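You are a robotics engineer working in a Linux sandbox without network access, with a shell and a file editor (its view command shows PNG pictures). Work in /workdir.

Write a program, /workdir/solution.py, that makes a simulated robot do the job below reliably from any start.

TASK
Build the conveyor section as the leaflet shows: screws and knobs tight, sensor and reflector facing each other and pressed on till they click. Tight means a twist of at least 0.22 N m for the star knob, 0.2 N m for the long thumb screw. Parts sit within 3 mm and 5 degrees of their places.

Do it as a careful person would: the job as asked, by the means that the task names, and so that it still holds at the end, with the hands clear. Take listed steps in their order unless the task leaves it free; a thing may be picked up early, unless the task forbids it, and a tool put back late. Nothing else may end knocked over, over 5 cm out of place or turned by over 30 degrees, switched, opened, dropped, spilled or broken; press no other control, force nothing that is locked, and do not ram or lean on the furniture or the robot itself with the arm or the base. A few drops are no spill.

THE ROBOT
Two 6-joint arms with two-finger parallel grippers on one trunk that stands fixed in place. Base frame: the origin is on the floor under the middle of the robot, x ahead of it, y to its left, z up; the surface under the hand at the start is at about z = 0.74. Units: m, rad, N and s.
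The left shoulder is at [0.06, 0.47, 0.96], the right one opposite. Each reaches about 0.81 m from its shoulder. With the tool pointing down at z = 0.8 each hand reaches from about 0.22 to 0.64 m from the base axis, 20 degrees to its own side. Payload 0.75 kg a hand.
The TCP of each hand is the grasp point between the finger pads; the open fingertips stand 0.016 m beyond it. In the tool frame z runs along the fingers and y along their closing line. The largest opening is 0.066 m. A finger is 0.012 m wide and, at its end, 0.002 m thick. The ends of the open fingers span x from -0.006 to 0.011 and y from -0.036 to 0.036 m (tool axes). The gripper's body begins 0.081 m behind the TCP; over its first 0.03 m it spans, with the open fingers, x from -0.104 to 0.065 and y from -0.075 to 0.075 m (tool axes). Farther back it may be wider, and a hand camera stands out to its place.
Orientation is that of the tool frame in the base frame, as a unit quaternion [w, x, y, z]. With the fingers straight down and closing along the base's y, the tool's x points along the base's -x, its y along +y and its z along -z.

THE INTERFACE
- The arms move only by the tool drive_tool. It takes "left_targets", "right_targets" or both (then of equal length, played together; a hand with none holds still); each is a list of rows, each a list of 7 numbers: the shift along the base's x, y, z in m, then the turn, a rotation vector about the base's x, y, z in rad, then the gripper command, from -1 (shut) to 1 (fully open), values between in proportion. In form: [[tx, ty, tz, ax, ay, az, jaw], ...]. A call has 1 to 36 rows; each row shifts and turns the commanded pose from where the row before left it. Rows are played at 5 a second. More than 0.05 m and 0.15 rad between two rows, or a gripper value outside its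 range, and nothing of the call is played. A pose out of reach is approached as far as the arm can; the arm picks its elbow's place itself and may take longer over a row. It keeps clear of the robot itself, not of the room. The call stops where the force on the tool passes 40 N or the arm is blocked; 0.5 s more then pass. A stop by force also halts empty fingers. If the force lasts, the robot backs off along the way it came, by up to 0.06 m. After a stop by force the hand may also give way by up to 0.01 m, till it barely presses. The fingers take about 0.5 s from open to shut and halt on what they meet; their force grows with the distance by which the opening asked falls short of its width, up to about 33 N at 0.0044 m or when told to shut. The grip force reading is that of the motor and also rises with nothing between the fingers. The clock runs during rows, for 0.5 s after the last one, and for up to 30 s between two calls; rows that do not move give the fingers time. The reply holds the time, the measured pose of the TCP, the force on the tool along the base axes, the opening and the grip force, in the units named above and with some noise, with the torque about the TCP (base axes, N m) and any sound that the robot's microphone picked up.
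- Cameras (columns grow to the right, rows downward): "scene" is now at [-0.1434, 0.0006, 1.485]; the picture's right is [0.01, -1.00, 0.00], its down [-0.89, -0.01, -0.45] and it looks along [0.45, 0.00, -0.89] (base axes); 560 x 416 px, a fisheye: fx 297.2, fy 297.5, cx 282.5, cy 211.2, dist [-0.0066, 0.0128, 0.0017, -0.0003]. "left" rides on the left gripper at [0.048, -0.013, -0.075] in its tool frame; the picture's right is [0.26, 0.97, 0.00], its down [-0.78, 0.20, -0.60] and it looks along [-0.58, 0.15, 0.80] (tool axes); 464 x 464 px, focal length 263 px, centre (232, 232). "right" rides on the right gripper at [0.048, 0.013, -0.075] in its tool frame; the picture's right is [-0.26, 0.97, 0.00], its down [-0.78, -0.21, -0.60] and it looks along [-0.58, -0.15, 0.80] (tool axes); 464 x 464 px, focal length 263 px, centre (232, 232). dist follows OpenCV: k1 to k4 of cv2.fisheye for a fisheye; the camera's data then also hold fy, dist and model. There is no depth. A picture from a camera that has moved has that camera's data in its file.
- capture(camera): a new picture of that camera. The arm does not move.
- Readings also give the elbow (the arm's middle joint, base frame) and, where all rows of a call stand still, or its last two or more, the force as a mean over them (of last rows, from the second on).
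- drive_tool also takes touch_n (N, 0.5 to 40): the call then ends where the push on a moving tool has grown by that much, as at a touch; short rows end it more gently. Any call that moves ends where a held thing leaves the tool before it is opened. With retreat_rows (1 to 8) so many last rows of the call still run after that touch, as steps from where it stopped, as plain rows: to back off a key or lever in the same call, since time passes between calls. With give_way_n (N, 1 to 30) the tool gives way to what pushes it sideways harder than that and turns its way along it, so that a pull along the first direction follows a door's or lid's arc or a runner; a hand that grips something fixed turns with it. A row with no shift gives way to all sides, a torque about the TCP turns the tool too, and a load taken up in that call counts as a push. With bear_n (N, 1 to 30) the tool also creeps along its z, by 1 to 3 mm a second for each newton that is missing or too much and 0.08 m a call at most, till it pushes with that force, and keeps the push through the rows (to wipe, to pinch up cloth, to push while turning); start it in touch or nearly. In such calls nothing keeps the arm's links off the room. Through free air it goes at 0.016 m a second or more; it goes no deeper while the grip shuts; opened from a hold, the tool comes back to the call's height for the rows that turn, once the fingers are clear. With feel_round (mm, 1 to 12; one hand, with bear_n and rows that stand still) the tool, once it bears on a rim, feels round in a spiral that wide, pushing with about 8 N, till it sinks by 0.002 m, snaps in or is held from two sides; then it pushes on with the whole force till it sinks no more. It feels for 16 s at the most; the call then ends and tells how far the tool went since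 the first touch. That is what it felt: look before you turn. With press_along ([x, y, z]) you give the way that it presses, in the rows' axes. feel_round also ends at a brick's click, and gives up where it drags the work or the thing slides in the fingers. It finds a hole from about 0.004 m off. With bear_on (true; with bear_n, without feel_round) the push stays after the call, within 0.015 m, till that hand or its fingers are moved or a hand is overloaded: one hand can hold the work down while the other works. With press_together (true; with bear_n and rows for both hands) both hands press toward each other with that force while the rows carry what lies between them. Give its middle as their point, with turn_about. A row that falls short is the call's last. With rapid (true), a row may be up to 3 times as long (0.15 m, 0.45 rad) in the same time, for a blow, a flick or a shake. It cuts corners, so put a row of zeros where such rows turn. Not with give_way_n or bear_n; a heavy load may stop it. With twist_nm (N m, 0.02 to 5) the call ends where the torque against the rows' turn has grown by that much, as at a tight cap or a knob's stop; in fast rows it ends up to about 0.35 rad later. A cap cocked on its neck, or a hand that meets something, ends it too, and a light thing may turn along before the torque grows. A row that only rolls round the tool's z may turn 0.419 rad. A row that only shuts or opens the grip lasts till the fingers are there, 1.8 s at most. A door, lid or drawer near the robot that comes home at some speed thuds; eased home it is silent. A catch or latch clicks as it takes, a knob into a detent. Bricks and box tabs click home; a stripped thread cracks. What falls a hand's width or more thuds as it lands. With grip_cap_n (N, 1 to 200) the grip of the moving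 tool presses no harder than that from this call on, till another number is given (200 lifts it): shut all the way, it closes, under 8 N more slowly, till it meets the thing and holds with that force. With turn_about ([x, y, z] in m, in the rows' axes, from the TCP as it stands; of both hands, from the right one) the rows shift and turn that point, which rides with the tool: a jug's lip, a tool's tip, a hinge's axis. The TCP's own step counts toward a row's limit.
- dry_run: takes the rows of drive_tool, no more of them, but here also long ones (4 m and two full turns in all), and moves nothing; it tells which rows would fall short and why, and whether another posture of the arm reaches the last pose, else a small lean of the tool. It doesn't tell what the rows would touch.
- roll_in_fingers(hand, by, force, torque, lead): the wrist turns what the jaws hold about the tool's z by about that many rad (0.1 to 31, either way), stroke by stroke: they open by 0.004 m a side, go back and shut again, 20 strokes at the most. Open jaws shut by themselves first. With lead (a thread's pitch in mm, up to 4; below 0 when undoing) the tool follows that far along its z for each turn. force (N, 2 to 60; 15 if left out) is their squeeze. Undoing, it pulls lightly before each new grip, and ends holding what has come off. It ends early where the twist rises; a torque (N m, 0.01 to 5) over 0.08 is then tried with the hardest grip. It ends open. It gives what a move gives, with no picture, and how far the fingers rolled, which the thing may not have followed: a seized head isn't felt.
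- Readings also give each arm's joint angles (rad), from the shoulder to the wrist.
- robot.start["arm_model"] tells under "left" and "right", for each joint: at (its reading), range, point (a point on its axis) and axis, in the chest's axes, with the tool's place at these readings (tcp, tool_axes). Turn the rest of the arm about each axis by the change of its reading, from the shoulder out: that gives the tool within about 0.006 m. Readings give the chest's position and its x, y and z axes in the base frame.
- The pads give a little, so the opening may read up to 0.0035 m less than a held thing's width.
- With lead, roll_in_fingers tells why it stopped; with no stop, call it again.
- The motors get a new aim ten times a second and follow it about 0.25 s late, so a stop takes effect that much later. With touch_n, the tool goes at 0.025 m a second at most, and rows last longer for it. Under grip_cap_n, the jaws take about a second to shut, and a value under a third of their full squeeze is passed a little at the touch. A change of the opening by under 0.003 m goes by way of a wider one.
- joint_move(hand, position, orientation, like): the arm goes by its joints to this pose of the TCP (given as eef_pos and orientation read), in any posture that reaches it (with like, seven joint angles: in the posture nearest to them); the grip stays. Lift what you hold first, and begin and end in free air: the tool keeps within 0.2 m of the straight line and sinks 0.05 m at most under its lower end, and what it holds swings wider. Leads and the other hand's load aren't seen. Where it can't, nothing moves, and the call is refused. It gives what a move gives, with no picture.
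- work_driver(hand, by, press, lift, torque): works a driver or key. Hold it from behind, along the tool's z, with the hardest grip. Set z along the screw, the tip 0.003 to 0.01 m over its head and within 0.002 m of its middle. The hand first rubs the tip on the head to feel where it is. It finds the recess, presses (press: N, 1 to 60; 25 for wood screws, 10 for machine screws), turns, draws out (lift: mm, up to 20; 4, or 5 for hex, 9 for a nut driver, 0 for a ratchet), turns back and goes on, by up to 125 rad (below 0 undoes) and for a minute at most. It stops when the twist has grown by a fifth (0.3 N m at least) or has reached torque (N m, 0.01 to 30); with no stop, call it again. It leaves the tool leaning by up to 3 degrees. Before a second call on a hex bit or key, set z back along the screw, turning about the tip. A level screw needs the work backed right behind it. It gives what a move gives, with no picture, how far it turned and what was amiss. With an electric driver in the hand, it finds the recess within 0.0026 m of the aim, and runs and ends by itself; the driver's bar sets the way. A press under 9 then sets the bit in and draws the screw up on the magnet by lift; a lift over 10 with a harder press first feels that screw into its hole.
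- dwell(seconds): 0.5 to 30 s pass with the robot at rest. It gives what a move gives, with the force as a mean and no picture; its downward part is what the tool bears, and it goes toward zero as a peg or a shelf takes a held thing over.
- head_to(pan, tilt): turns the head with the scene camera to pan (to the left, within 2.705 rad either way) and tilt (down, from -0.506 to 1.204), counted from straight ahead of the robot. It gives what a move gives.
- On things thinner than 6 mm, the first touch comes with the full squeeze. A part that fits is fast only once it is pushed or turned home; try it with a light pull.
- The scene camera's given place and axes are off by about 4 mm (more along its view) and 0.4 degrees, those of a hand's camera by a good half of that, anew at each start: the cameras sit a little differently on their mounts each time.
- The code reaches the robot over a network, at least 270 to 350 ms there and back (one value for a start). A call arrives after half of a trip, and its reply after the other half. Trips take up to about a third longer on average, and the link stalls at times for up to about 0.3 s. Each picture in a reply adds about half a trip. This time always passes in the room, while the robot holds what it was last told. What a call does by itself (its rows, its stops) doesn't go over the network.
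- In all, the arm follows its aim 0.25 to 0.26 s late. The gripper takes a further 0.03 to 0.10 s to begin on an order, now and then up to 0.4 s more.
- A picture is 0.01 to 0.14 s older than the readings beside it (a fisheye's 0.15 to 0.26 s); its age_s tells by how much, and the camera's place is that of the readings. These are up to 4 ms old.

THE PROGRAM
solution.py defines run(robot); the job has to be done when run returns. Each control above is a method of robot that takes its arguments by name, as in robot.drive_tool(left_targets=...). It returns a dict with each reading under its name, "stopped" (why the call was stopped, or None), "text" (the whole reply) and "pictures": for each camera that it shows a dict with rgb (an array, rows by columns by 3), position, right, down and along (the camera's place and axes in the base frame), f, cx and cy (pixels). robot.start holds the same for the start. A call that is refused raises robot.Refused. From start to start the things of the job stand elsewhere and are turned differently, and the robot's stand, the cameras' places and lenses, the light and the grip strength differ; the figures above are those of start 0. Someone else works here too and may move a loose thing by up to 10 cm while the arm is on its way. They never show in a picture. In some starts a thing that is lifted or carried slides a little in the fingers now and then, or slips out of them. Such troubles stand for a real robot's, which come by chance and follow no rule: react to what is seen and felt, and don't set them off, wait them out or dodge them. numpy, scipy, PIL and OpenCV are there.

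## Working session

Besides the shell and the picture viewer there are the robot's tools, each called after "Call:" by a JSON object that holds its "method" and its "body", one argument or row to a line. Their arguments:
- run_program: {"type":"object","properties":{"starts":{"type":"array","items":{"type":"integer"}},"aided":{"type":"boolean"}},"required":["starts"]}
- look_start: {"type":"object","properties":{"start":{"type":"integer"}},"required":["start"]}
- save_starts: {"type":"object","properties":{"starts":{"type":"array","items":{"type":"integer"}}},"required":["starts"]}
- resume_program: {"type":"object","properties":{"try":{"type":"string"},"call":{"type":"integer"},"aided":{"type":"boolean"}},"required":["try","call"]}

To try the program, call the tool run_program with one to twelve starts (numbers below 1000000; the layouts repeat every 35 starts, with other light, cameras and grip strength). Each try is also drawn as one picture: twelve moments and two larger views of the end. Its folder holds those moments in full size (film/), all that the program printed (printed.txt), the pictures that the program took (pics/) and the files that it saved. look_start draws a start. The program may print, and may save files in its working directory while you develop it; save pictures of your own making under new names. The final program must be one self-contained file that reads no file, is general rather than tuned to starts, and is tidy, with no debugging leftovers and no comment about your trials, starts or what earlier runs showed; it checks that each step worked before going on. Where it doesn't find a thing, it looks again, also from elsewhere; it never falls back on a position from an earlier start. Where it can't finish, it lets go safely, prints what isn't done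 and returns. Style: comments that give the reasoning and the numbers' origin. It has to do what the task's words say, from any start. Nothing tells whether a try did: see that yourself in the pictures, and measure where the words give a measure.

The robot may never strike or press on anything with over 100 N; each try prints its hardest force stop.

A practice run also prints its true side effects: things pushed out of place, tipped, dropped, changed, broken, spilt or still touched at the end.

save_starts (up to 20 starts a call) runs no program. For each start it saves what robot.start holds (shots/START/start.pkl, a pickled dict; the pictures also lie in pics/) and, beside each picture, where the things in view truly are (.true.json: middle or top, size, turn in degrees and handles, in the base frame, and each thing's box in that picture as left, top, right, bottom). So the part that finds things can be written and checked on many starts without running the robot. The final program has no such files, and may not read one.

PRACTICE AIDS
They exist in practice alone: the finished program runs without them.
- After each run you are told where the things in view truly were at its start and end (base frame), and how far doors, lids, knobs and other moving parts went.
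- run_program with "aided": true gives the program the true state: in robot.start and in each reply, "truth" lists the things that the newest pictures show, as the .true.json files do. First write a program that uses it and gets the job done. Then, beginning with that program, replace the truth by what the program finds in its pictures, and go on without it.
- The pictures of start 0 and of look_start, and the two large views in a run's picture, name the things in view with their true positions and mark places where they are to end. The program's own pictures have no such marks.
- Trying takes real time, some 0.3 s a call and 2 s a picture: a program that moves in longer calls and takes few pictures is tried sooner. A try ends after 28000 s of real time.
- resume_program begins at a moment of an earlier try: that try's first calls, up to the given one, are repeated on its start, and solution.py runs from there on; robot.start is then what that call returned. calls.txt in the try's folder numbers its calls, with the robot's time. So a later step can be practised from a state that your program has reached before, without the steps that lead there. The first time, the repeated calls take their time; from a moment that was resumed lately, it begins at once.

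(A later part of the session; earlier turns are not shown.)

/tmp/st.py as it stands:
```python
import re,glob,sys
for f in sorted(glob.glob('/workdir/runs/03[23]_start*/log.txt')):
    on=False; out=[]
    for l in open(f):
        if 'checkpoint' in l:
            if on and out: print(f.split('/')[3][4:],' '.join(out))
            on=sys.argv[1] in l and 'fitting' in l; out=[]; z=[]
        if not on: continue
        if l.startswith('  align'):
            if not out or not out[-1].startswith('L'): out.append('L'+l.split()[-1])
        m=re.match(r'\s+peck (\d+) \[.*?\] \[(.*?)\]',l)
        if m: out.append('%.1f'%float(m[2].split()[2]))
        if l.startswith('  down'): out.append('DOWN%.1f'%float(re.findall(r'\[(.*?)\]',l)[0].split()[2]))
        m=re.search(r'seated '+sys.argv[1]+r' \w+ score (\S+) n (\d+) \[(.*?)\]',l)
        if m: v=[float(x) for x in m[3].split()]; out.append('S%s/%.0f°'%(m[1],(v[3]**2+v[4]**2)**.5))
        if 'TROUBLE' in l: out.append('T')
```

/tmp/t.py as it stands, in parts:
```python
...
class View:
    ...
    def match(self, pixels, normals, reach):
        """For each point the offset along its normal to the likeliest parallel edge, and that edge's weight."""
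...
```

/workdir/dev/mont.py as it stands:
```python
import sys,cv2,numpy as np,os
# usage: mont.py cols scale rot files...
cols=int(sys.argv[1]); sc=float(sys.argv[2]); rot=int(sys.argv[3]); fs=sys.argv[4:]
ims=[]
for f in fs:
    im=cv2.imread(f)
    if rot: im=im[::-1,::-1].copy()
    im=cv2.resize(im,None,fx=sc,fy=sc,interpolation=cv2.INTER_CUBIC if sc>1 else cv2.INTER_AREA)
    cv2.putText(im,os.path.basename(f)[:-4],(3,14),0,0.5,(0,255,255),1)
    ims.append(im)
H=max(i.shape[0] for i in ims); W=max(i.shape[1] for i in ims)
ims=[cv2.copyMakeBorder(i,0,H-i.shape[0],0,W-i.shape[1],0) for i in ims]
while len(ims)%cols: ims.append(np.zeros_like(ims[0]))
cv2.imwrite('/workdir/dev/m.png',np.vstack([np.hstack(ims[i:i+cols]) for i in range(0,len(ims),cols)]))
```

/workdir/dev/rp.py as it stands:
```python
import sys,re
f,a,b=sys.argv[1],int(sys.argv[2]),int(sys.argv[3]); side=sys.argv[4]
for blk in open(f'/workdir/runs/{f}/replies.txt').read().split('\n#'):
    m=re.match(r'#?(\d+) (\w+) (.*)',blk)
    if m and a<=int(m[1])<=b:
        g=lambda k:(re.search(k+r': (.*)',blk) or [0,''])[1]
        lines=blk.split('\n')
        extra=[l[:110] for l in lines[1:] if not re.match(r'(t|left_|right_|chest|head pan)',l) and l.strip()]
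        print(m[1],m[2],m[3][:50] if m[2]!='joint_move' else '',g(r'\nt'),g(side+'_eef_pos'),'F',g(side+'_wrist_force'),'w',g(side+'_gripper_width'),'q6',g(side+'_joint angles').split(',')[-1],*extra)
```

```bash
cd /workdir; sed -n 73,250p runs/033_start1039/log.txt | grep -v "lead \|merit\|slid?\|align\|frame left\|frame right" | cut -c1-170 | sed -n '1,30p;62,120p'; python3 dev/rp.py 033_start1039 244 300 left | cut -c1-110
```

```text
== checkpoint 51 bringing the frame near t=161
pull 9.7 left [-0.02 -0.08  0.05] [0.51 0.13] to [0.37 0.19] -86 (np.float64(3.0), np.float64(-0.009757443127417886)) ['guide rail', 'guide rail']
 178.5 p20 guide rail left score 0.87 n 273 [ 0.2  0.2  0.1 -0.1 -0.1 -0. ]
shift guide rail [0.42 0.58 0.74] 0 left 0.03 1
 193.3 p21 guide rail left score 0.85 n 183 [-0.2 -0.2  0.1  0.1 -0.2 -0.1]
  grip 21.4 of 22.0 [-0.8  1.5 -0.1  0.1  0.2 -0.1]
 200.2 p22 held guide rail left score 0.88 n 162 [ 0.  -0.2  0.1 -0.  -0.1  0.1]
 206.7 p23 held guide rail left score 0.86 n 160 [ 0.2 -0.2  0.4  0.   0.1  0. ]
  set down [ 1.   0.2  0.9  0.  -0.2 -0.2]
 220.8 p24 guide rail left score 0.87 n 273 [-0.1 -0.1  0.1 -0.  -0.1 -0. ]
shift guide rail [0.42 0.62 0.74] 0 left 0.33 1
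 236.5 p25 guide rail left score 0.87 n 179 [-0.2  0.7  0.5  0.2  0.1 -0. ]
  grip 21.6 of 22.0 [-0.4  0.7 -0.8  0.1  0.1  0.1]
 246.6 p26 held guide rail left score 0.85 n 161 [-0.1  0.1 -0.2  0.3 -0.   0. ]
 254.2 p27 held guide rail left score 0.85 n 160 [-0.  -0.3 -0.   0.   0.3 -0. ]
  set down [ 1.7  1.1  1.   0.4 -0.4 -0. ]
  pulled None [-1.8 11.  -1.2  1.6 -0.1 -0.4] [ 22.9 -10.2   6.7]
  frame [0.37 0.2 ] -86.6 (np.float64(3.0), np.float64(-0.018372433538586197))
== checkpoint 113 fitting the roller 1 t=292
 296.2 p30 roller left score 0.66 n 144 [-0.2  0.1  0.2  0.   0.  -0.2]
plan roller left 0.15 0 40
 301.3 p31 roller left score 0.77 n 104 [ 0.3  0.2  0.3 -0.  -0.  -0.3]
  grip 27.3 of 28.0 [-1.1  0.4  0.3 -0.2 -0.  -0.4]
 312.7 p32 held roller left score 0.70 n 80 [-0.1  0.4 -0.   0.2  0.  -0. ]
 318.3 p33 held roller left score 0.80 n 79 [-0.1 -0.  -0.1 -0.   0.2 -0.1]
 321.4 p35 held roller left score 0.81 n 79 [-0.1 -0.  -0.1 -0.   0.2 -0.1]
   peck 0 [0. 0.] [-1.2 -0.2  6.7  0.  -0.1  0. ]
  down [-0.2 -0.4  1.1  0.   0.1  0. ] [-2.1  1.  14. ]
 333.4 p38 seated roller left score 0.73 n 101 [ 1.2 -0.8  0.2 -0.   0.1 -0. ]
== checkpoint 140 fitting the roller 2 t=333
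 452.3 p65 seated roller left score 0.73 n 106 [-0.3 -0.5  0.8 -0.   0.1 -0.1]
== checkpoint 218 fitting the roller 5 t=452
 456.2 p66 roller left score 0.69 n 144 [-0.6  0.3  0.3  0.   0.  -0.5]
plan roller left 0.19 0 40
 461.1 p67 roller left score 0.72 n 104 [-0.2  0.2  0.1  0.   0.  -0. ]
  grip 27.2 of 28.0 [-0.   0.6 -0.8  0.2  0.2 -0.1]
 471.1 p68 held roller left score 0.66 n 79 [-0.1 -0.4 -0.  -0.1 -0.   0.2]
 477.3 p69 held roller left score 0.72 n 79 [ 0.4  0.   0.1  0.  -0.1  0.1]
 480.2 p71 held roller left score 0.73 n 79 [ 0.4  0.   0.1  0.  -0.1  0.1]
   peck 0 [0. 0.] [ 0.5  0.   7.6 -0.1 -0.1  0. ]
  down [-0.2 -1.   1.3 -0.2 -0.1 -0. ] [-1.5  0.3  5.2]
 492.0 p74 seated roller left score 0.68 n 102 [ 1.1 -0.8  1.5 -0.   0.1 -0.1]
== checkpoint 244 fitting the roller 6 t=492
 496.8 p75 roller left score 0.65 n 146 [-0.1  0.3  0.2  0.  -0.   0.1]
shift roller [0.38 0.68 0.75] 0 left 6.04 29
 514.2 p76 roller left score 0.74 n 98 [ 0.   0.6  0.1  0.  -0.   0.1]
  grip 0.1 of 28.0 [ 4.9  1.2  6.5 -0.4 -1.   0.3]
TROUBLE fitting the roller 6 the grip on the roller closed to 0 mm
== checkpoint 263 fitting the roller 6 t=530
 534.5 p77 roller left score 0.21 n 147 [12.  -2.4  7.6  0.  -0.  -7. ]
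 537.2 p78 stock left score 0.00 n 0 None
TROUBLE fitting the roller 6 the roller is no longer where it was
== checkpoint 272 fitting the roller 6 t=545
 548.0 p79 roller left score 0.62 n 148 [-0.1 -0.1 -0.1  0.  -0.  -0.1]
shift roller [0.38 0.68 0.75] 0 left 7.61 37
 562.0 p80 roller left score 0.73 n 75 [ 1.2  0.5 -0.6 -0.   0.   0.3]
  grip 24.4 of 28.0 [ 1.3 -2.5  2.9 -0.4 -0.5 -0. ]
TROUBLE fitting the roller 6 the roller slipped out of the fingers
 582.1 p81 stock left score 0.00 n 0 None
 584.8 p82 stock left score 0.00 n 0 None
 589.3 p83 stock left score 0.00 n 0 None
 595.3 p84 stock left score 0.00 n 0 None
 595.3 p85 hunt roller left score 0.52 n 468 [0. 0. 0. 0. 0. 0.]
== checkpoint 301 fitting the roller 6 t=595
 630.8 p86 roller left score 0.44 n 158 [-1.3 -0.4  2.5  0.  -0.  -0.7]
TROUBLE fitting the roller 6 neither hand can bring the roller to its place
== checkpoint 307 fitting the roller 6 t=639
 648.8 p87 roller left score 0.45 n 157 [ 0.4 -0.1 -0.  -0.   0.  -0.1]
TROUBLE fitting the roller 6 neither hand can bring the roller to its place
== checkpoint 313 fitting the roller 6 t=657
 666.5 p88 roller left score 0.43 n 158 [-0.4  0.2 -0.1  0.  -0.   0.1]
TROUBLE fitting the roller 6 neither hand can bring the roller to its place
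245 drive_tool {'left_targets': 13} 496.8 [0.6888, 0.4033, 0.8728] F [-5.8, 0.2, 0.5] w 0.0662 q6  -0.115] lef
247 drive_tool {'left_targets': 14} 502.1 [0.3029, 0.5957, 1.0025] F [4.2, 1.7, 0.7] w 0.0662 q6  0.031] left 
248 head_to {'pan': 0.0, 'tilt': 0.85} 503.4 [0.3027, 0.5956, 1.0024] F [4.5, 2.1, 1.1] w 0.0662 q6  0.031]
249 dwell {'seconds': 0.5} 504.8 [0.3025, 0.5955, 1.0023] F [3.6, 1.5, 1.1] w 0.0662 q6  0.031]
251 drive_tool {'left_targets': 33} 514.2 [0.7403, 0.399, 0.8019] F [-7.9, 0.9, 2.1] w 0.052 q6  -1.937] left 
253 drive_tool {'left_targets': 1} 515.9 [0.7404, 0.4014, 0.8016] F [6.3, -0.8, -1.3] w 0.052 q6  -1.932] left
254 drive_tool {'left_targets': 1} 516.9 [0.7403, 0.4019, 0.8017] F [2.8, -0.8, -0.6] w 0.052 q6  -1.936] left
255 drive_tool {'left_targets': 1} 517.9 [0.7407, 0.3997, 0.8021] F [6.2, -0.9, -1.8] w 0.052 q6  -1.936] left
256 drive_tool {'left_targets': 1} 519.0 [0.7409, 0.4002, 0.8024] F [6.4, -0.3, -1.2] w 0.052 q6  -1.93] left 
257 drive_tool {'left_targets': 6} 521.0 [0.7412, 0.4019, 0.7676] F [-10.7, 1.3, 2.5] w 0.052 q6  -1.929] left
258 drive_tool {'left_targets': 1} 522.2 [0.7458, 0.4019, 0.7745] F [2.0, -0.5, 3.7] w 0.0001 q6  -1.929] left
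259 joint_move  523.3 [0.7455, 0.4022, 0.7743] F [-2.2, 0.1, 1.0] w 0.0001 q6  -1.929]
260 joint_move  524.4 [0.7451, 0.4022, 0.774] F [4.3, 0.0, -0.9] w 0.0001 q6  -1.929]
261 drive_tool {'left_targets': 1} 526.4 [0.7451, 0.4022, 0.7741] F [4.0, -1.0, 0.8] w 0.0389 q6  -1.927] left
262 drive_tool {'left_targets': 6} 528.5 [0.7449, 0.4023, 0.8174] F [2.7, -0.3, -3.0] w 0.0389 q6  -1.937] lef
263 joint_move  529.6 [0.7452, 0.4021, 0.8173] F [9.2, -1.0, -1.7] w 0.0389 q6  -1.937]
264 drive_tool {'left_targets': 17} 534.5 [0.686, 0.4013, 0.8739] F [-2.7, 0.4, -1.9] w 0.0661 q6  -0.112] lef
266 drive_tool {'left_targets': 6} 537.2 [0.6298, 0.3913, 1.0033] F [-1.1, 0.0, -2.6] w 0.0661 q6  0.044] left
268 joint_move  539.5 [0.6308, 0.3908, 1.0047] F [5.1, -0.9, 1.4] w 0.0661 q6  0.045]
269 joint_move  540.6 [0.6308, 0.3905, 1.0048] F [4.2, -0.6, 0.8] w 0.0661 q6  0.045]
270 drive_tool {'left_targets': 1} 541.7 [0.6309, 0.3905, 1.0048] F [3.8, 0.2, 1.0] w 0.0661 q6  0.045] left j
271 drive_tool {'left_targets': 6} 543.7 [0.6312, 0.3902, 1.0449] F [-11.0, 0.8, -4.4] w 0.0661 q6  0.044] lef
272 joint_move  544.9 [0.6318, 0.3897, 1.0471] F [5.8, -1.8, 3.8] w 0.0661 q6  0.045]
273 drive_tool {'left_targets': 7} 548.0 [0.6966, 0.4027, 0.8681] F [1.6, -0.1, 1.5] w 0.0661 q6  -0.454] left
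275 drive_tool {'left_targets': 14} 553.2 [0.3034, 0.595, 1.0005] F [4.2, 1.9, -0.1] w 0.0661 q6  0.035] left 
276 head_to {'pan': 0.0, 'tilt': 0.85} 554.6 [0.303, 0.5949, 1.0004] F [5.6, 2.2, 1.2] w 0.0661 q6  0.035]
277 dwell {'seconds': 0.5} 555.9 [0.3029, 0.5948, 1.0001] F [4.5, 1.8, 0.6] w 0.0661 q6  0.035]
279 drive_tool {'left_targets': 16} 562.0 [0.7575, 0.3959, 0.8031] F [-10.7, 1.4, 2.4] w 0.052 q6  0.878] left
281 drive_tool {'left_targets': 1} 563.8 [0.759, 0.3997, 0.8005] F [-9.2, 0.4, 1.5] w 0.052 q6  0.883] left jo
282 drive_tool {'left_targets': 1} 564.8 [0.7589, 0.3979, 0.8006] F [-11.7, 2.1, 1.9] w 0.052 q6  0.901] left 
283 drive_tool {'left_targets': 1} 565.9 [0.7595, 0.3999, 0.801] F [-10.5, 0.7, 0.2] w 0.052 q6  0.881] left j
284 drive_tool {'left_targets': 1} 566.9 [0.7605, 0.3983, 0.8019] F [-11.6, 1.9, 2.2] w 0.052 q6  0.899] left 
285 drive_tool {'left_targets': 6} 568.9 [0.7623, 0.4009, 0.7694] F [-11.5, 0.5, 3.1] w 0.052 q6  0.88] left j
286 drive_tool {'left_targets': 1} 570.0 [0.7615, 0.3991, 0.7684] F [11.9, -0.7, -4.2] w 0.052 q6  0.897] left
287 drive_tool {'left_targets': 1} 571.4 [0.7617, 0.3967, 0.7706] F [10.5, -1.3, 0.0] w 0.0244 q6  0.887] left
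288 drive_tool {'left_targets': 5} 573.1 [0.7616, 0.397, 0.785] F [-4.7, 1.3, 0.7] w 0.0 q6  0.885] left joint
289 joint_move  574.1 [0.7613, 0.3966, 0.7846] F [0.8, 0.4, 0.6] w 0.0 q6  0.883]
290 joint_move  575.2 [0.7613, 0.3967, 0.7847] F [1.9, -0.4, -0.6] w 0.0 q6  0.883]
291 drive_tool {'left_targets': 1} 576.4 [0.7612, 0.3968, 0.7847] F [-0.6, 0.3, -1.3] w 0.036 q6  0.883] left 
292 drive_tool {'left_targets': 6} 578.4 [0.7621, 0.3963, 0.826] F [0.1, 0.2, -3.8] w 0.036 q6  0.883] left jo
293 joint_move  579.5 [0.7617, 0.3965, 0.8263] F [-6.4, 0.2, -0.3] w 0.036 q6  0.883]
294 drive_tool {'left_targets': 9} 582.1 [0.6363, 0.386, 0.9922] F [10.6, -1.4, 2.2] w 0.066 q6  0.051] left j
296 drive_tool {'left_targets': 2} 584.8 [0.6601, 0.3872, 0.9411] F [-1.7, -0.4, 1.4] w 0.066 q6  0.042] left 
298 drive_tool {'left_targets': 11} 589.3 [0.657, 0.3432, 0.9135] F [-2.5, 0.1, 1.5] w 0.066 q6  -0.396] left 
300 drive_tool {'left_targets': 19} 595.3 [0.6788, 0.4495, 0.9216] F [2.3, 0.6, 1.5] w 0.066 q6  0.403] left j
```

```bash
cd /workdir; D=runs/033_start1039/v; python3 dev/mont.py 4 0.45 0 $D/075.jpg $D/076.jpg $D/077.jpg $D/079.jpg $D/080.jpg $D/081.jpg $D/085.jpg $D/086.jpg; grep -h "roller" runs/033_start1039/log.txt | grep merit; grep -h -A8 "checkpoint.*roller 6" runs/03[23]_*/log.txt | grep "^plan\|^shift\|grip " | paste - - | cut -c1-150
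```

```text
   merit 0.20 roller [ 0.59 -0.16] score 0.17
   merit 0.55 roller [ 0.64 -0.2 ] score 0.32
   merit 2.41 roller [0.74 0.4 ] score 0.59
   merit 0.03 roller [0.73 0.4 ] score 0.12
   merit 2.56 roller [0.33 0.45] score 0.59
   merit 2.54 roller [0.38 0.45] score 0.61
   merit 2.45 roller [0.53 0.46] score 0.61
   merit 2.36 roller [0.48 0.46] score 0.61
   merit 1.12 roller [0.43 0.46] score 0.61
   merit 0.02 roller [0.43 0.52] score 0.18
   merit 2.26 roller [0.43 0.46] score 0.58
   merit 0.00 roller [0.44 0.44] score 0.34
   merit 2.64 roller [0.76 0.4 ] score 0.62
   merit 0.00 roller [0.82 0.28] score 0.48
   merit 0.43 roller [0.81 0.33] score 0.61
   merit 0.34 roller [0.81 0.33] score 0.56
   merit 0.92 roller [0.82 0.28] score 0.51
   merit 0.10 roller [0.81 0.33] score 0.48
plan roller left 1.29 -6 40	  grip 26.8 of 28.0 [-0.2  0.2  0.7  0.  -0.1  0.1]
plan roller left 0.50 0 40	  grip 26.8 of 28.0 [-0.3 -0.2  0.3 -0.1 -0.1  0.1]
plan roller left 0.50 0 40	  grip 27.2 of 28.0 [ 0.6 -0.2  0.8  0.  -0.2  0.1]
plan roller right 0.45 0 40	  grip 26.4 of 28.0 [ 2.6 -1.1  1.1 -0.   0.  -0.2]
plan roller left 3.25 24 40	  grip 26.9 of 28.0 [ 1.1 -0.1  0.2 -0.2 -0.3 -0.2]
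plan roller left 0.99 -6 40	  grip 26.4 of 28.0 [-1.3  0.7 -1.9  0.   0.1  0.1]
plan roller left 0.52 0 40	  grip 27.1 of 28.0 [-1.3  0.2 -0.3  0.1  0.2  0.1]
plan roller left 1.33 6 40	  grip 26.5 of 28.0 [ 0.7 -0.3 -0.3 -0.1 -0.2 -0. ]
plan roller left 0.57 0 40	  grip 27.1 of 28.0 [-0.4 -0.5 -0.2 -0.1  0.1 -0. ]
plan roller left 1.35 -18 40	  grip 26.6 of 28.0 [-0.3 -2.3 -2.2  0.1  0.1 -0.1]
plan roller left 0.50 0 40	  grip 26.8 of 28.0 [ 0.6  0.1 -0.3 -0.  -0.2 -0.1]
plan roller right 0.54 -6 40	  grip 26.7 of 28.0 [-0.6 -0.6 -0.1 -0.1  0.2 -0.2]
plan roller left 0.47 0 40	  grip 26.4 of 28.0 [ 0.6 -0.9  0.6 -0.1  0.1  0.1]
plan roller left 2.49 0 40	  grip 27.2 of 28.0 [-0.2 -0.2 -1.2  0.   0.2  0.2]
plan roller left 1.36 -6 40	  grip 26.4 of 28.0 [ 1.5  0.2  0.7 -0.1 -0.4  0.2]
plan roller left 2.48 -6 40	  grip 24.0 of 28.0 [ 1.7 -0.4  7.1  0.1 -0.5 -0.2]
plan roller left 4.00 6 40	  grip 26.6 of 28.0 [ 0.7  1.6  0.6  0.  -0.2  0.3]
plan roller left 1.14 12 40	  grip 27.0 of 28.0 [ 1.6  0.5  0.4  0.2 -0.2 -0.1]
plan roller left 2.16 0 40	  grip 26.8 of 28.0 [-0.4 -0.8 -0.4 -0.  -0.1 -0.3]
shift roller [0.38 0.68 0.75] 0 left 6.04 29	  grip 0.1 of 28.0 [ 4.9  1.2  6.5 -0.4 -1.   0.3]
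TROUBLE fitting the roller 6 the grip on the roller closed to 0 mm	shift roller [0.38 0.68 0.75] 0 left 7.61 37
  grip 24.4 of 28.0 [ 1.3 -2.5  2.9 -0.4 -0.5 -0. ]	plan roller right 0.52 -6 40
  grip 26.6 of 28.0 [ 0.6 -0.5 -0.7 -0.3  0.1 -0. ]	plan roller left 0.53 0 40
  grip 27.1 of 28.0 [-0.4  0.8 -1.   0.3 -0.   0. ]	plan roller left 0.52 0 40
  grip 27.1 of 28.0 [ 1.  -0.7  1.2 -0.1 -0.4 -0.1]	plan roller left 0.51 0 40
  grip 27.3 of 28.0 [ 0.3 -0.2 -0.6 -0.  -0.2  0. ]	
```

View /workdir/dev/m.png

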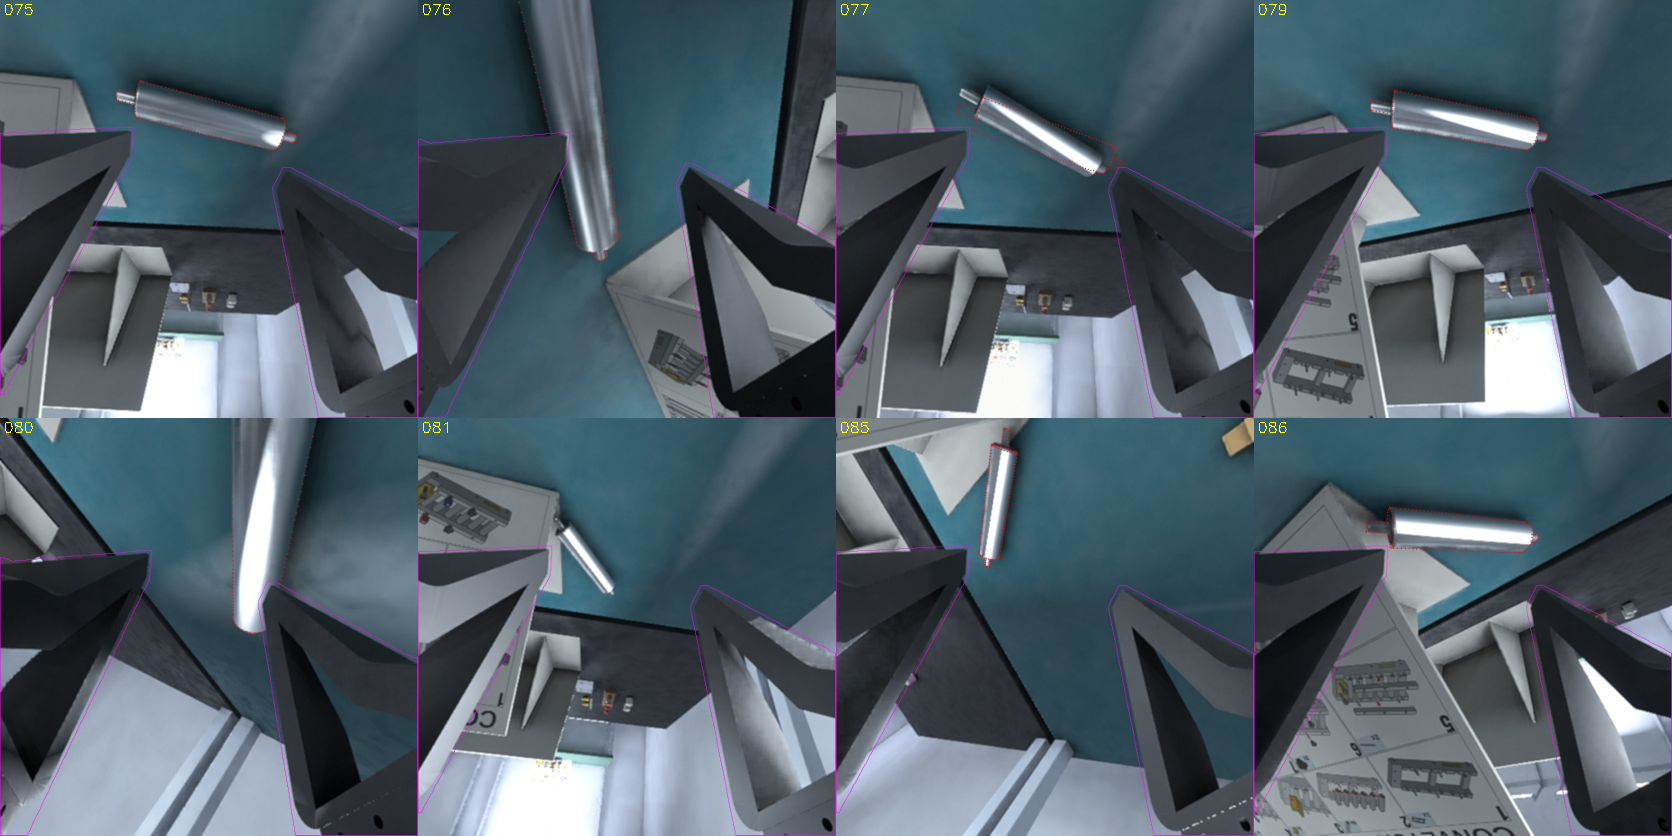

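```bash
cd /workdir; cat > /tmp/g.py <<'E'
import glob,re,collections,numpy as np
D=collections.defaultdict(list)
for f in glob.glob('runs/03[123]_*/log.txt'):
    for l in open(f):
        m=re.match(r'  grip ([\d.]+) of ([\d.]+) \[(.*)\]',l)
        if m: D[m[2]].append((float(m[1]),float(m[3].split()[2]),f[5:18]))
for k,v in D.items():
    a=np.array([x[0] for x in v]); print(k,len(a),np.percentile(a,[0,2,10,50,90,100]).round(1), sorted(v)[:4])
E
python3 /tmp/g.py; python3 /tmp/st.py "thumb screw" | tail -60 | cut -c1-150
```

```text
22.0 129 [ 0.2 21.3 21.5 21.7 21.9 23.9] [(0.2, 12.9, '031_start111/'), (21.1, 2.3, '031_start80/l'), (21.3, -0.9, '031_start74/l'), (21.3, -0.2, '032_start1017')]
28.0 235 [ 0.1 26.3 26.6 27.  27.2 27.6] [(0.1, 6.5, '033_start1039'), (24.0, 7.1, '033_start1036'), (24.4, 2.9, '033_start1039'), (25.4, -1.2, '032_start1027')]
25.0 88 [23.6 24.1 24.3 24.6 25.  25.2] [(23.6, -1.8, '032_start1026'), (24.0, 0.0, '031_start108/'), (24.2, -1.3, '032_start1029'), (24.2, -0.8, '032_start1020')]
12.0 41 [11.1 11.1 11.2 11.4 11.6 11.7] [(11.1, -0.3, '032_start1017'), (11.1, 0.6, '031_start70/l'), (11.1, 1.5, '032_start1024'), (11.2, 0.1, '032_start1016')]
35.0 91 [32.2 32.3 32.4 34.  35.  35.2] [(32.2, -0.4, '032_start1028'), (32.3, -0.9, '033_start1040'), (32.3, -0.7, '032_start1028'), (32.3, 0.1, '032_start1029')]
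24.0 61 [22.5 22.6 22.7 22.9 23.1 23.2] [(22.5, 0.2, '031_start70/l'), (22.6, -0.4, '033_start1040'), (22.6, -0.2, '032_start1029'), (22.6, -0.1, '031_start90/l')]
21.0 11 [18.5 18.5 18.6 18.9 19.1 19.3] [(18.5, 0.8, '033_start1037'), (18.6, -1.3, '032_start1022'), (18.7, 0.2, '033_start1040'), (18.7, 3.6, '032_start1017')]
14.0 1 [12.6 12.6 12.6 12.6 12.6 12.6] [(12.6, 0.8, '032_start1024')]
start1016 L64 0.9 DOWN0.0 S0.51/0°
start1016 L58 1.2 DOWN-1.1 S0.57/1°
start1017 L52 2.2 DOWN0.1 S0.67/0°
start1017 L52 1.3 DOWN0.6 S0.72/1°
start1018 L64 6.8 6.8 6.8 2.5 DOWN-1.0 S0.66/1°
start1018 L46 1.8 DOWN-0.6 S0.60/0°
start1020 L58 1.4 DOWN-0.7 S0.67/0°
start1020 L76 7.6 7.3 7.4 7.5 7.2 7.4 7.2 7.3 7.2 7.3 L77 7.1 7.4 7.2 7.1 7.3 6.9 7.3 6.9 7.2 7.2 7.1 7.0 7.1 6.9 7.1 7.3 L77 7.0 6.8 6.8 6.8 6.4 6.3 
start1020 L76 1.6 DOWN-0.8 S0.59/1°
start1021 L64 0.0 DOWN-0.4 S0.62/0°
start1021 L58 0.7 DOWN-0.7 S0.64/0°
start1022 L75 8.0 7.9 7.8 0.7 DOWN-0.0 S0.69/1°
start1022 L76 1.4 DOWN-0.8 S0.68/1°
start1024 L54 -0.5 DOWN-0.7 S0.63/1°
start1024 L46 -0.2 DOWN-0.8 S0.58/2°
start1024 T
start1024 T
start1024 T
start1026 L51 11.9 11.7 11.7 11.5 11.4 11.3 11.3 11.3 11.1 10.8 L56 12.9 12.8 12.5 -0.1 DOWN-2.6 S0.44/1° S0.20/2° S0.20/1° T
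start1026 L38 2.0 DOWN1.7 S0.79/1°
start1026 L49 12.5 12.0 11.5 10.6 0.3 DOWN-3.8 S0.10/1° S0.14/1° S0.16/1° T
start1026 T
start1026 T
start1028 L48 7.7 7.6 7.5 7.5 7.5 7.2 7.5 7.4 7.4 7.1 L58 2.1 DOWN-0.5 S0.57/1°
start1028 L52 1.3 DOWN-0.4 S0.60/0°
start1029 L46 3.0 DOWN-0.4 S0.74/0°
start1029 L52 1.0 DOWN-0.8 S0.59/0°
start1030 L52 7.7 1.9 DOWN-0.3 S0.71/1°
start1030 L65 1.3 DOWN-0.3 S0.59/1°
start1031 L52 7.7 7.6 7.4 7.6 7.1 6.9 6.9 6.7 6.5 0.3 DOWN-2.1 S0.40/4°
start1031 L77 0.4 DOWN0.1 S0.69/0°
start1031 T
start1031 L40 0.5 DOWN-1.1 S0.77/1°
start1032 L40 7.1 6.9 6.8 7.0 6.9 7.0 7.0 6.8 6.8 6.7 L47 1.9 DOWN-0.2 S0.68/1°
start1032 L46 1.4 DOWN-0.2 S0.56/1°
start1033 L52 1.7 DOWN-1.1 S0.61/1°
start1033 L39 1.8 DOWN-1.4 S0.54/0°
start1034 L50 0.4 DOWN0.1 S0.68/2°
start1034 L52 0.7 DOWN0.8 S0.70/1°
start1036 L64 2.3 DOWN-0.4 S0.52/2°
start1036 L40 6.8 6.4 6.7 6.6 6.5 6.5 6.5 6.4 6.3 6.1 L45 7.3 7.3 7.2 7.1 7.2 7.2 7.2 7.4 7.2 7.2 7.2 6.9 7.2 1.9 DOWN-0.7 S0.72/4°
start1036 L40 6.7 6.6 6.7 6.5 6.4 6.5 6.3 6.4 6.4 6.4 L40 6.7 6.6 6.6 6.5 6.5 6.6 6.5 5.4 6.1 6.3 6.6 3.2 DOWN-1.6 S0.55/8°
start1037 L70 0.8 DOWN0.1 S0.64/4°
start1037 L52 0.3 DOWN0.1 S0.65/2°
start1038 L40 0.1 DOWN-0.8 S0.66/1°
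start1038 L70 1.1 DOWN0.0 S0.67/2°
start1040 L52 2.2 DOWN0.1 S0.65/1°
start1040 L58 2.0 DOWN-0.0 S0.69/1°
start1041 L52 1.9 DOWN-1.1 S0.74/0°
start1041 L52 0.5 DOWN-1.6 S0.74/1°
start1042 L64 1.7 DOWN-0.5 S0.63/1°
start1042 L52 0.8 DOWN-0.1 S0.66/1°
start1043 L64 0.3 DOWN-0.1 S0.69/0°
start1043 L46 2.6 DOWN-0.4 S0.68/1°
```

```bash
cd /workdir; sed -n 1,342p src/p2_vision.py
```

```text
# ---------------------------------------------------------------- pictures and outlines

class Shape:
    """A thing's outline for edge matching, and the solids that can hide it. Sizes go in as mm."""

    def __init__(self, spacing):
        self.spacing = spacing
        self.points, self.tangents = np.zeros((0, 3)), np.zeros((0, 3))
        self.boxes, self.rods = [], []

    def path(self, *corners):
        for a, b in zip(np.array(corners[:-1], float), np.array(corners[1:], float)):
            count = max(1, round(norm(b - a) / self.spacing))
            along = (np.arange(count)[:, None] + 0.5) / count
            self.points = np.vstack([self.points, (a + (b - a) * along) * MM])
            self.tangents = np.vstack([self.tangents, np.tile(unit(b - a), (count, 1))])

    def ring(self, centre, radius, axis=2):
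        count = max(10, round(2 * math.pi * radius / self.spacing))
        turn = np.arange(count + 1) * 2 * math.pi / count
        circle = np.c_[np.cos(turn), np.sin(turn), 0 * turn] * radius / math.cos(math.pi / count)
        for a, b in zip(np.roll(circle, axis + 1, 1)[:-1] + centre, np.roll(circle, axis + 1, 1)[1:] + centre):
            self.points = np.vstack([self.points, (a + b) / 2 * MM])
            self.tangents = np.vstack([self.tangents, unit(b - a)])

    def box(self, a, b, edges=False):
        low, high = np.minimum(a, b), np.maximum(a, b)
        self.boxes.append((low * MM, high * MM))
        if edges:
            around = [(low[0], low[1]), (high[0], low[1]), (high[0], high[1]), (low[0], high[1])]
            for z in (low[2], high[2]):
                self.path(*[(*c, z) for c in around + around[:1]])
            for c in around:
                self.path((*c, low[2]), (*c, high[2]))

    def rod(self, start, length, radius, axis=2, rims=(), outline=True):
        """A cylinder along one of the thing's axes; rims names the ends (0, 1) that show as edges."""
        count = max(2, round(length / self.spacing)) if outline else 0
        self.rods.append((np.array(start) * MM, length * MM, radius * MM, axis, count))
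        for end in rims:
            self.ring(np.array(start) + np.eye(3)[axis] * length * end, radius, axis)

    def outline(self, eye):
        """Edge points with their tangents; a cylinder's two side lines depend on the eye's place."""
        points, tangents = [self.points], [self.tangents]
        for start, length, radius, axis, count in self.rods:
            along = np.eye(3)[axis]
            out = eye - start - along * (eye - start)[axis]
            cos = min(radius / max(norm(out), 1e-9), 1.0)
            line = start + np.outer((np.arange(count) + 0.5) / max(count, 1) * length, along)
            for side in (-1, 1):
                sideways = side * math.sqrt(1 - cos ** 2) * np.cross(along, unit(out))
                points.append(line + radius * (cos * unit(out) + sideways))
                tangents.append(np.tile(along, (count, 1)))
        return np.vstack(points), np.vstack(tangents)

    def hides(self, points, eye, grow=-0.4 * MM):
        """Which points have one of the solids between them and the eye."""
        ray = eye - points
        ray = np.where(np.abs(ray) < 1e-9, 1e-9, ray)
        hidden = np.zeros(len(points), bool)
        if self.boxes:
            low, high = np.array(self.boxes).transpose(1, 0, 2)
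            t0 = (low - grow - points[:, None]) / ray[:, None]
            t1 = (high + grow - points[:, None]) / ray[:, None]
            hidden |= (np.minimum(t0, t1).max(2).clip(0) < np.maximum(t0, t1).min(2).clip(None, 1)).any(1)
        for start, length, radius, axis, _ in self.rods:
            o, d = np.roll(points - start, -axis - 1, 1), np.roll(ray, -axis - 1, 1)
            a, b = (d[:, :2] ** 2).sum(1), (o[:, :2] * d[:, :2]).sum(1)
            root = np.sqrt((b ** 2 - a * ((o[:, :2] ** 2).sum(1) - (radius + grow) ** 2)).clip(0))
            t0, t1 = (-grow - o[:, 2]) / d[:, 2], (length + grow - o[:, 2]) / d[:, 2]
            enter = np.maximum((-b - root) / a, np.minimum(t0, t1)).clip(0)
            hidden |= enter < np.minimum((-b + root) / a, np.maximum(t0, t1)).clip(None, 1)
        return hidden

    def distance(self, points):
        """Each point's distance from the solids; 0 inside them."""
        nearest = np.full(len(points), np.inf)
        if self.boxes:
            low, high = np.array(self.boxes).transpose(1, 0, 2)
            outside = np.maximum(low - points[:, None], points[:, None] - high).clip(0)
            nearest = np.sqrt((outside ** 2).sum(2).min(1))
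        for start, length, radius, axis, _ in self.rods:
            o = np.roll(points - start, -axis - 1, 1)
            nearest = np.minimum(nearest, np.hypot((np.hypot(o[:, 0], o[:, 1]) - radius).clip(0),
                                                   np.maximum(-o[:, 2], o[:, 2] - length).clip(0)))
        return nearest

    @cached_property
    def bounds(self):
        corners = np.vstack([self.points] + [np.array(box) for box in self.boxes])
        return corners.min(0), corners.max(0)

    @cached_property
    def middle(self):
        return sum(self.bounds) / 2

    @cached_property
    def solids(self):
        """The corners of each solid."""
        corners = [np.array([(x, y, z) for x, y, z in product(*np.transpose(box))]) for box in self.boxes]
        circle = [(math.cos(a), math.sin(a)) for a in np.arange(12) * math.pi / 6]
        for start, length, radius, axis, _ in self.rods:
            corners.append(start + np.roll([(radius * c, radius * s, h) for c, s in circle for h in (0, length)], axis + 1, 1))
        return corners

    @cached_property
    def size(self):
        return norm(self.bounds[1] - self.bounds[0])

    @cached_property
    def count(self):
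        """How many outline points show from a slant above."""
        eye = np.array([0.1, 0.1, 0.3])
        return np.sum(~self.hides(self.outline(eye)[0], eye))

    @cached_property
    def skin(self):
        """A thinned set of surface points, for collision checks."""
        points = np.vstack([self.outline(self.middle + eye)[0] for eye in np.eye(3)])
        return points[np.unique(np.round(points / 0.008), axis=0, return_index=True)[1]]


class View:
    """One picture with its camera's pose T (columns: right, down, along)."""

    EDGE = 0.02  # the slope of sqrt(brightness) per pixel at which an edge counts half

    def __init__(self, picture):
        self.rgb = np.asarray(picture["rgb"])
        self.focal = np.array([picture["f"], picture.get("fy", picture["f"])])
        self.centre = np.array([picture["cx"], picture["cy"]]) - 0.5
        self.fisheye = picture.get("dist")
        u, _, v = np.linalg.svd(np.c_[picture["right"], picture["down"], picture["along"]])
        self.T = pose(u @ v, picture["position"])
        self.blind = np.zeros(self.rgb.shape[:2], np.uint8)  # pixels that the fingers cover
        self.screens = []  # (shape, pose) of things known to stand in the view
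        self.frame_score = 0.0
        # Scaled to a like brightness, and the root evens out the grain of dark and bright parts.
        level = np.percentile(self.rgb[::4, ::4].max(2), 75)
        smooth = cv2.GaussianBlur(np.sqrt(self.rgb.astype(np.float32) * (0.6 / max(level, 30)) + 0.01), (0, 0), 0.7)
        self.gx = cv2.Sobel(smooth, -1, 1, 0, scale=1 / 8)
        self.gy = cv2.Sobel(smooth, -1, 0, 1, scale=1 / 8)

    def pixels(self, points):
        P = carry(inv(self.T), points)
        if self.fisheye is None:
            return P[..., :2] / np.maximum(P[..., 2:], 1e-3) * self.focal + self.centre
        radius = np.maximum(np.linalg.norm(P[..., :2], axis=-1, keepdims=True), 1e-9)
        angle = np.arctan2(radius, P[..., 2:])
        bent = angle * np.polyval([*self.fisheye[::-1], 1], angle ** 2)
        return P[..., :2] / radius * bent * self.focal + self.centre

    def sees(self, pixels):
        i = np.round(pixels).astype(int)
        ok = (i >= 2).all(-1) & (i < np.array(self.blind.shape[::-1]) - 2).all(-1)
        ok[ok] = self.blind[i[ok][:, 1], i[ok][:, 0]] == 0
        return ok

    def normals(self, points, tangents):
        along = unit(self.pixels(points + 1e-4 * tangents) - self.pixels(points))
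        return np.stack([-along[..., 1], along[..., 0]], -1)

    def cone(self, shape, T):
        """The direction in which a shape is seen, and roughly its angular radius."""
        ray = carry(T, shape.middle) - self.T[:3, 3]
        distance = norm(ray)
        return ray / distance, 0.6 * shape.size / distance

    def edges(self, shape, T):
        """The visible edge points of a shape at pose T, and their tangents."""
        eye = carry(inv(T), self.T[:3, 3])
        local, tangents = shape.outline(eye)
        points = carry(T, local)
        keep = np.flatnonzero(self.sees(self.pixels(points)))
        keep = keep[~shape.hides(local[keep], eye)]
        sight, size = self.cone(shape, T)
        for other, where in self.screens:
            other_sight, other_size = self.cone(other, where)
            if norm(sight - other_sight) < size + other_size and (other is not shape or norm(where[:3, 3] - T[:3, 3]) > 0.015):
                back = inv(where)
                keep = keep[~other.hides(carry(back, points[keep]), carry(back, self.T[:3, 3]), grow=0.5 * MM)]
        return points[keep], tangents[keep] @ T[:3, :3].T

    def match(self, pixels, normals, reach):
        """For each point the offset along its normal to the likeliest parallel edge, and that edge's weight."""
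        steps = np.arange(-reach - 1, reach + 1.01, 0.5)
        along = np.c_[normals[:, 1], -normals[:, 0]]
        gx = gy = 0
        for k in (-1.2, 0, 1.2):
            where = ((pixels + k * along)[:, None] + normals[:, None] * steps[:, None]).astype(np.float32)
            gx = gx + cv2.remap(self.gx, where, None, cv2.INTER_LINEAR) / 3
            gy = gy + cv2.remap(self.gy, where, None, cv2.INTER_LINEAR) / 3
        across, beside = (np.linalg.norm(gx * d[:, 0, None, None] + gy * d[:, 1, None, None], axis=2)
                          for d in (normals, along))
        g = (across - beside).clip(0)
        mid = g[:, 1:-1]
        weight = mid ** 2 / (mid ** 2 + self.EDGE ** 2) * (mid > g[:, :-2]) * (mid >= g[:, 2:])
        k = np.argmax(weight * np.exp(-0.5 * (steps[1:-1] / (0.6 * reach)) ** 2), 1)
        row = np.arange(len(pixels))
        a, b, c = g[row, k], g[row, k + 1], g[row, k + 2]
        peak = 0.25 * (a - c) / np.minimum(a - 2 * b + c, -1e-9)
        return steps[k + 1] + peak * (weight[row, k] > 0), weight[row, k]

    def pulls(self, shape, T, reach):
        """For each visible edge point of a shape: how a nudge moves it across its edge, and its match and normal."""
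        points, tangents = self.edges(shape, T)
        if len(points) < 12:
            return None
        pixels, normals = self.pixels(points), self.normals(points, tangents)
        J = np.stack([((self.pixels(points + 1e-5 * e) - pixels) * normals).sum(1) / 1e-5 for e in np.eye(3)], 1)
        return (np.c_[J, np.cross(points - T[:3, 3], J)], *self.match(pixels, normals, reach), normals)

    @cached_property
    def maps(self):
        """Blurred edge strength, for each of eight directions."""
        maps = []
        for turn in np.arange(8) * math.pi / 8:
            c, s = math.cos(turn), math.sin(turn)
            g = (np.linalg.norm(self.gx * c + self.gy * s, axis=2)
                 - 1.5 * np.linalg.norm(self.gy * c - self.gx * s, axis=2)).clip(0)
            maps.append(cv2.GaussianBlur(g * g / (g * g + self.EDGE ** 2), (0, 0), 1.6))
        return np.array(maps)

    def directions(self, points, tangents):
        normals = self.normals(points, tangents)
        return np.round(np.arctan2(normals[:, 1], normals[:, 0]) / (math.pi / 8)).astype(int) % 8

    def mute_known(self):
        """Takes the edges of the known things out of the maps, so that a search is not drawn to them."""
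        points, tangents = (np.vstack(part) for part in zip(*(self.edges(shape, T) for shape, T in self.screens)))
        known = np.zeros(self.maps.shape, np.uint8)
        known[(self.directions(points, tangents), *np.round(self.pixels(points)).astype(int).T[::-1])] = 1
        for k in range(8):
            self.maps[k][cv2.dilate(known[k - 1] | known[k] | known[k - 7], np.ones((7, 7), np.uint8)) > 0] *= 0.25

    def agreement(self, points, tangents):
        """Mean edge strength under each of several outlines (first axis); quick and blurred, for searching."""
        pixels = self.pixels(points)
        seen = self.sees(pixels)
        i = np.round(pixels).astype(int) * seen[..., None]
        return np.where(seen, self.maps[self.directions(points[len(points) // 2], tangents), i[..., 1], i[..., 0]], 0.08).mean(1)


class Fit:
    """A pose found by edge matching. score is the share of the outline that met an edge,
    count the number of visible outline points, and sureness the inverse covariance of a nudge."""

    def __init__(self, T, score=0.0, count=0, sureness=np.zeros((6, 6))):
        self.T, self.score, self.count, self.sureness = T, score, count, sureness


def spread(shift_mm, turn_deg, axes=np.eye(3)):
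    """Inverse covariance of a nudge with these deviations along and about the given axes."""
    W = np.zeros((6, 6))
    W[:3, :3] = axes @ np.diag(1 / (np.ones(3) * shift_mm * MM) ** 2) @ axes.T
    W[3:, 3:] = axes @ np.diag(1 / (np.ones(3) * turn_deg * DEG) ** 2) @ axes.T
    return W


def robust_step(J, offsets, weights, reach, prior, pull):
    """Weighted least squares that discounts stray matches. Neighbouring points err alike,
    so each counts as if it were only good to the search reach."""
    step = np.zeros(J.shape[1])
    for _ in range(4):
        w = weights / (1 + ((offsets - J @ step) / (0.4 * reach)) ** 2) / reach ** 2
        step = np.linalg.solve((J.T * w) @ J + prior, (J.T * w) @ offsets + prior @ pull)
    return step, weights * np.exp(-0.5 * ((offsets - J @ step) / 0.8) ** 2), (J.T * w) @ J


def fit(views, shape, T, prior, expected=None, reaches=(6, 4, 3, 2, 1.5, 1.5)):
    """Pulls a shape from pose T onto the edges of one picture or a list of them, held to the expected pose by the prior."""
    expected = T if expected is None else expected
    for reach in reaches:
        pulls = list(filter(None, (view.pulls(shape, T, reach) for view in (views if isinstance(views, list) else [views]))))
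        if not pulls:
            return Fit(T)
        J, offsets, weights, _ = (np.concatenate(part) for part in zip(*pulls))
        step, met, sureness = robust_step(J, offsets, weights, reach, prior, gap(expected, T))
        T = nudged(T, step)
    # Many parallel edges count little more than a few, or the sides of a long thing would outvote its ends.
    crowding = np.concatenate([0.02 + ((n @ n[::1 + len(n) // 100].T) ** 8).mean(1) for *_, n in pulls])
    return Fit(T, float(np.average(met, weights=crowding ** -0.8)), len(met), sureness)


def best_slides(views, shape, poses, slides, keep):
    """Each pose goes by whichever of the slides suits the pictures best; gives the few that then suit best."""
    found = []
    for T in poses:
        scores = np.zeros(len(slides))
        for view in views:
            points, tangents = view.edges(shape, T)
            if len(points) >= 12:
                some = slice(None, None, 1 + len(points) * len(views) // 150)
                scores += view.agreement(points[some] + slides[:, None], tangents[some])
        found.append((scores.max(), shifted(T, slides[np.argmax(scores)])))
    return [T for _, T in sorted(found, key=lambda f: -f[0])[:keep]]


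def search(view, shape, T, span, turns, keep=4):
    """The likeliest poses among T slid up to span over the table and turned about the vertical."""
    step = 2.5 * norm(T[:3, 3] - view.T[:3, 3]) / view.focal[0]  # the edge maps are that many pixels wide
    grid = np.arange(-math.ceil(span / step), math.ceil(span / step) + 1) * step
    slides = np.array([(x, y, 0) for x in grid for y in grid])
    middle = carry(T, shape.middle)
    found = []
    for turn in turns:
        turned = swivelled(T, middle, EZ * turn)
        points, tangents = view.edges(shape, turned)
        if len(points) >= 12:
            some = slice(None, None, 1 + len(points) // 160)
            scores = view.agreement(points[some] + slides[:, None], tangents[some])
            for _ in range(keep):
                k = np.argmax(scores)
                found.append((scores[k], turn, slides[k], shifted(turned, slides[k])))
                scores[np.linalg.norm(slides - slides[k], axis=1) < 2.5 * step] = -1
    size = np.ptp(shape.points, axis=0).max() / 2
    chosen = []
    for _, turn, slide, where in sorted(found, key=lambda f: -f[0]):
        if len(chosen) < keep and all(norm(slide - s) + abs(wrap(turn - t)) * size > 2.4 * step for t, s, _ in chosen):
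            chosen.append((turn, slide, where))
    return [where for _, _, where in chosen]


def search_aim(view, shape, T, keep=6):
    """The likeliest poses if the camera is aimed up to 7 degrees otherwise than it reads."""
    points, tangents = view.edges(shape, T)
    if len(points) < 12:
        return []
    some, eye = slice(None, None, 1 + len(points) // 250), view.T[:3, 3]
    grid = np.arange(-32, 33, 2.5) / view.focal[0]
    turns = np.array([(a, b, c * DEG) for a in grid for b in grid for c in (-6, -4, -2, 0, 2, 4, 6)])
    Rs = rot(turns @ view.T[:3, :3].T)
    scores = view.agreement(np.einsum("kij,nj->kni", Rs, points[some] - eye) + eye, tangents[some])
    found = []
    for _ in range(keep):
        k = np.argmax(scores)
        found.append(pose(Rs[k], eye - Rs[k] @ eye) @ T)
        scores[np.linalg.norm((turns - turns[k])[:, :2], axis=1) < 7 / view.focal[0]] = -1
    return found
```

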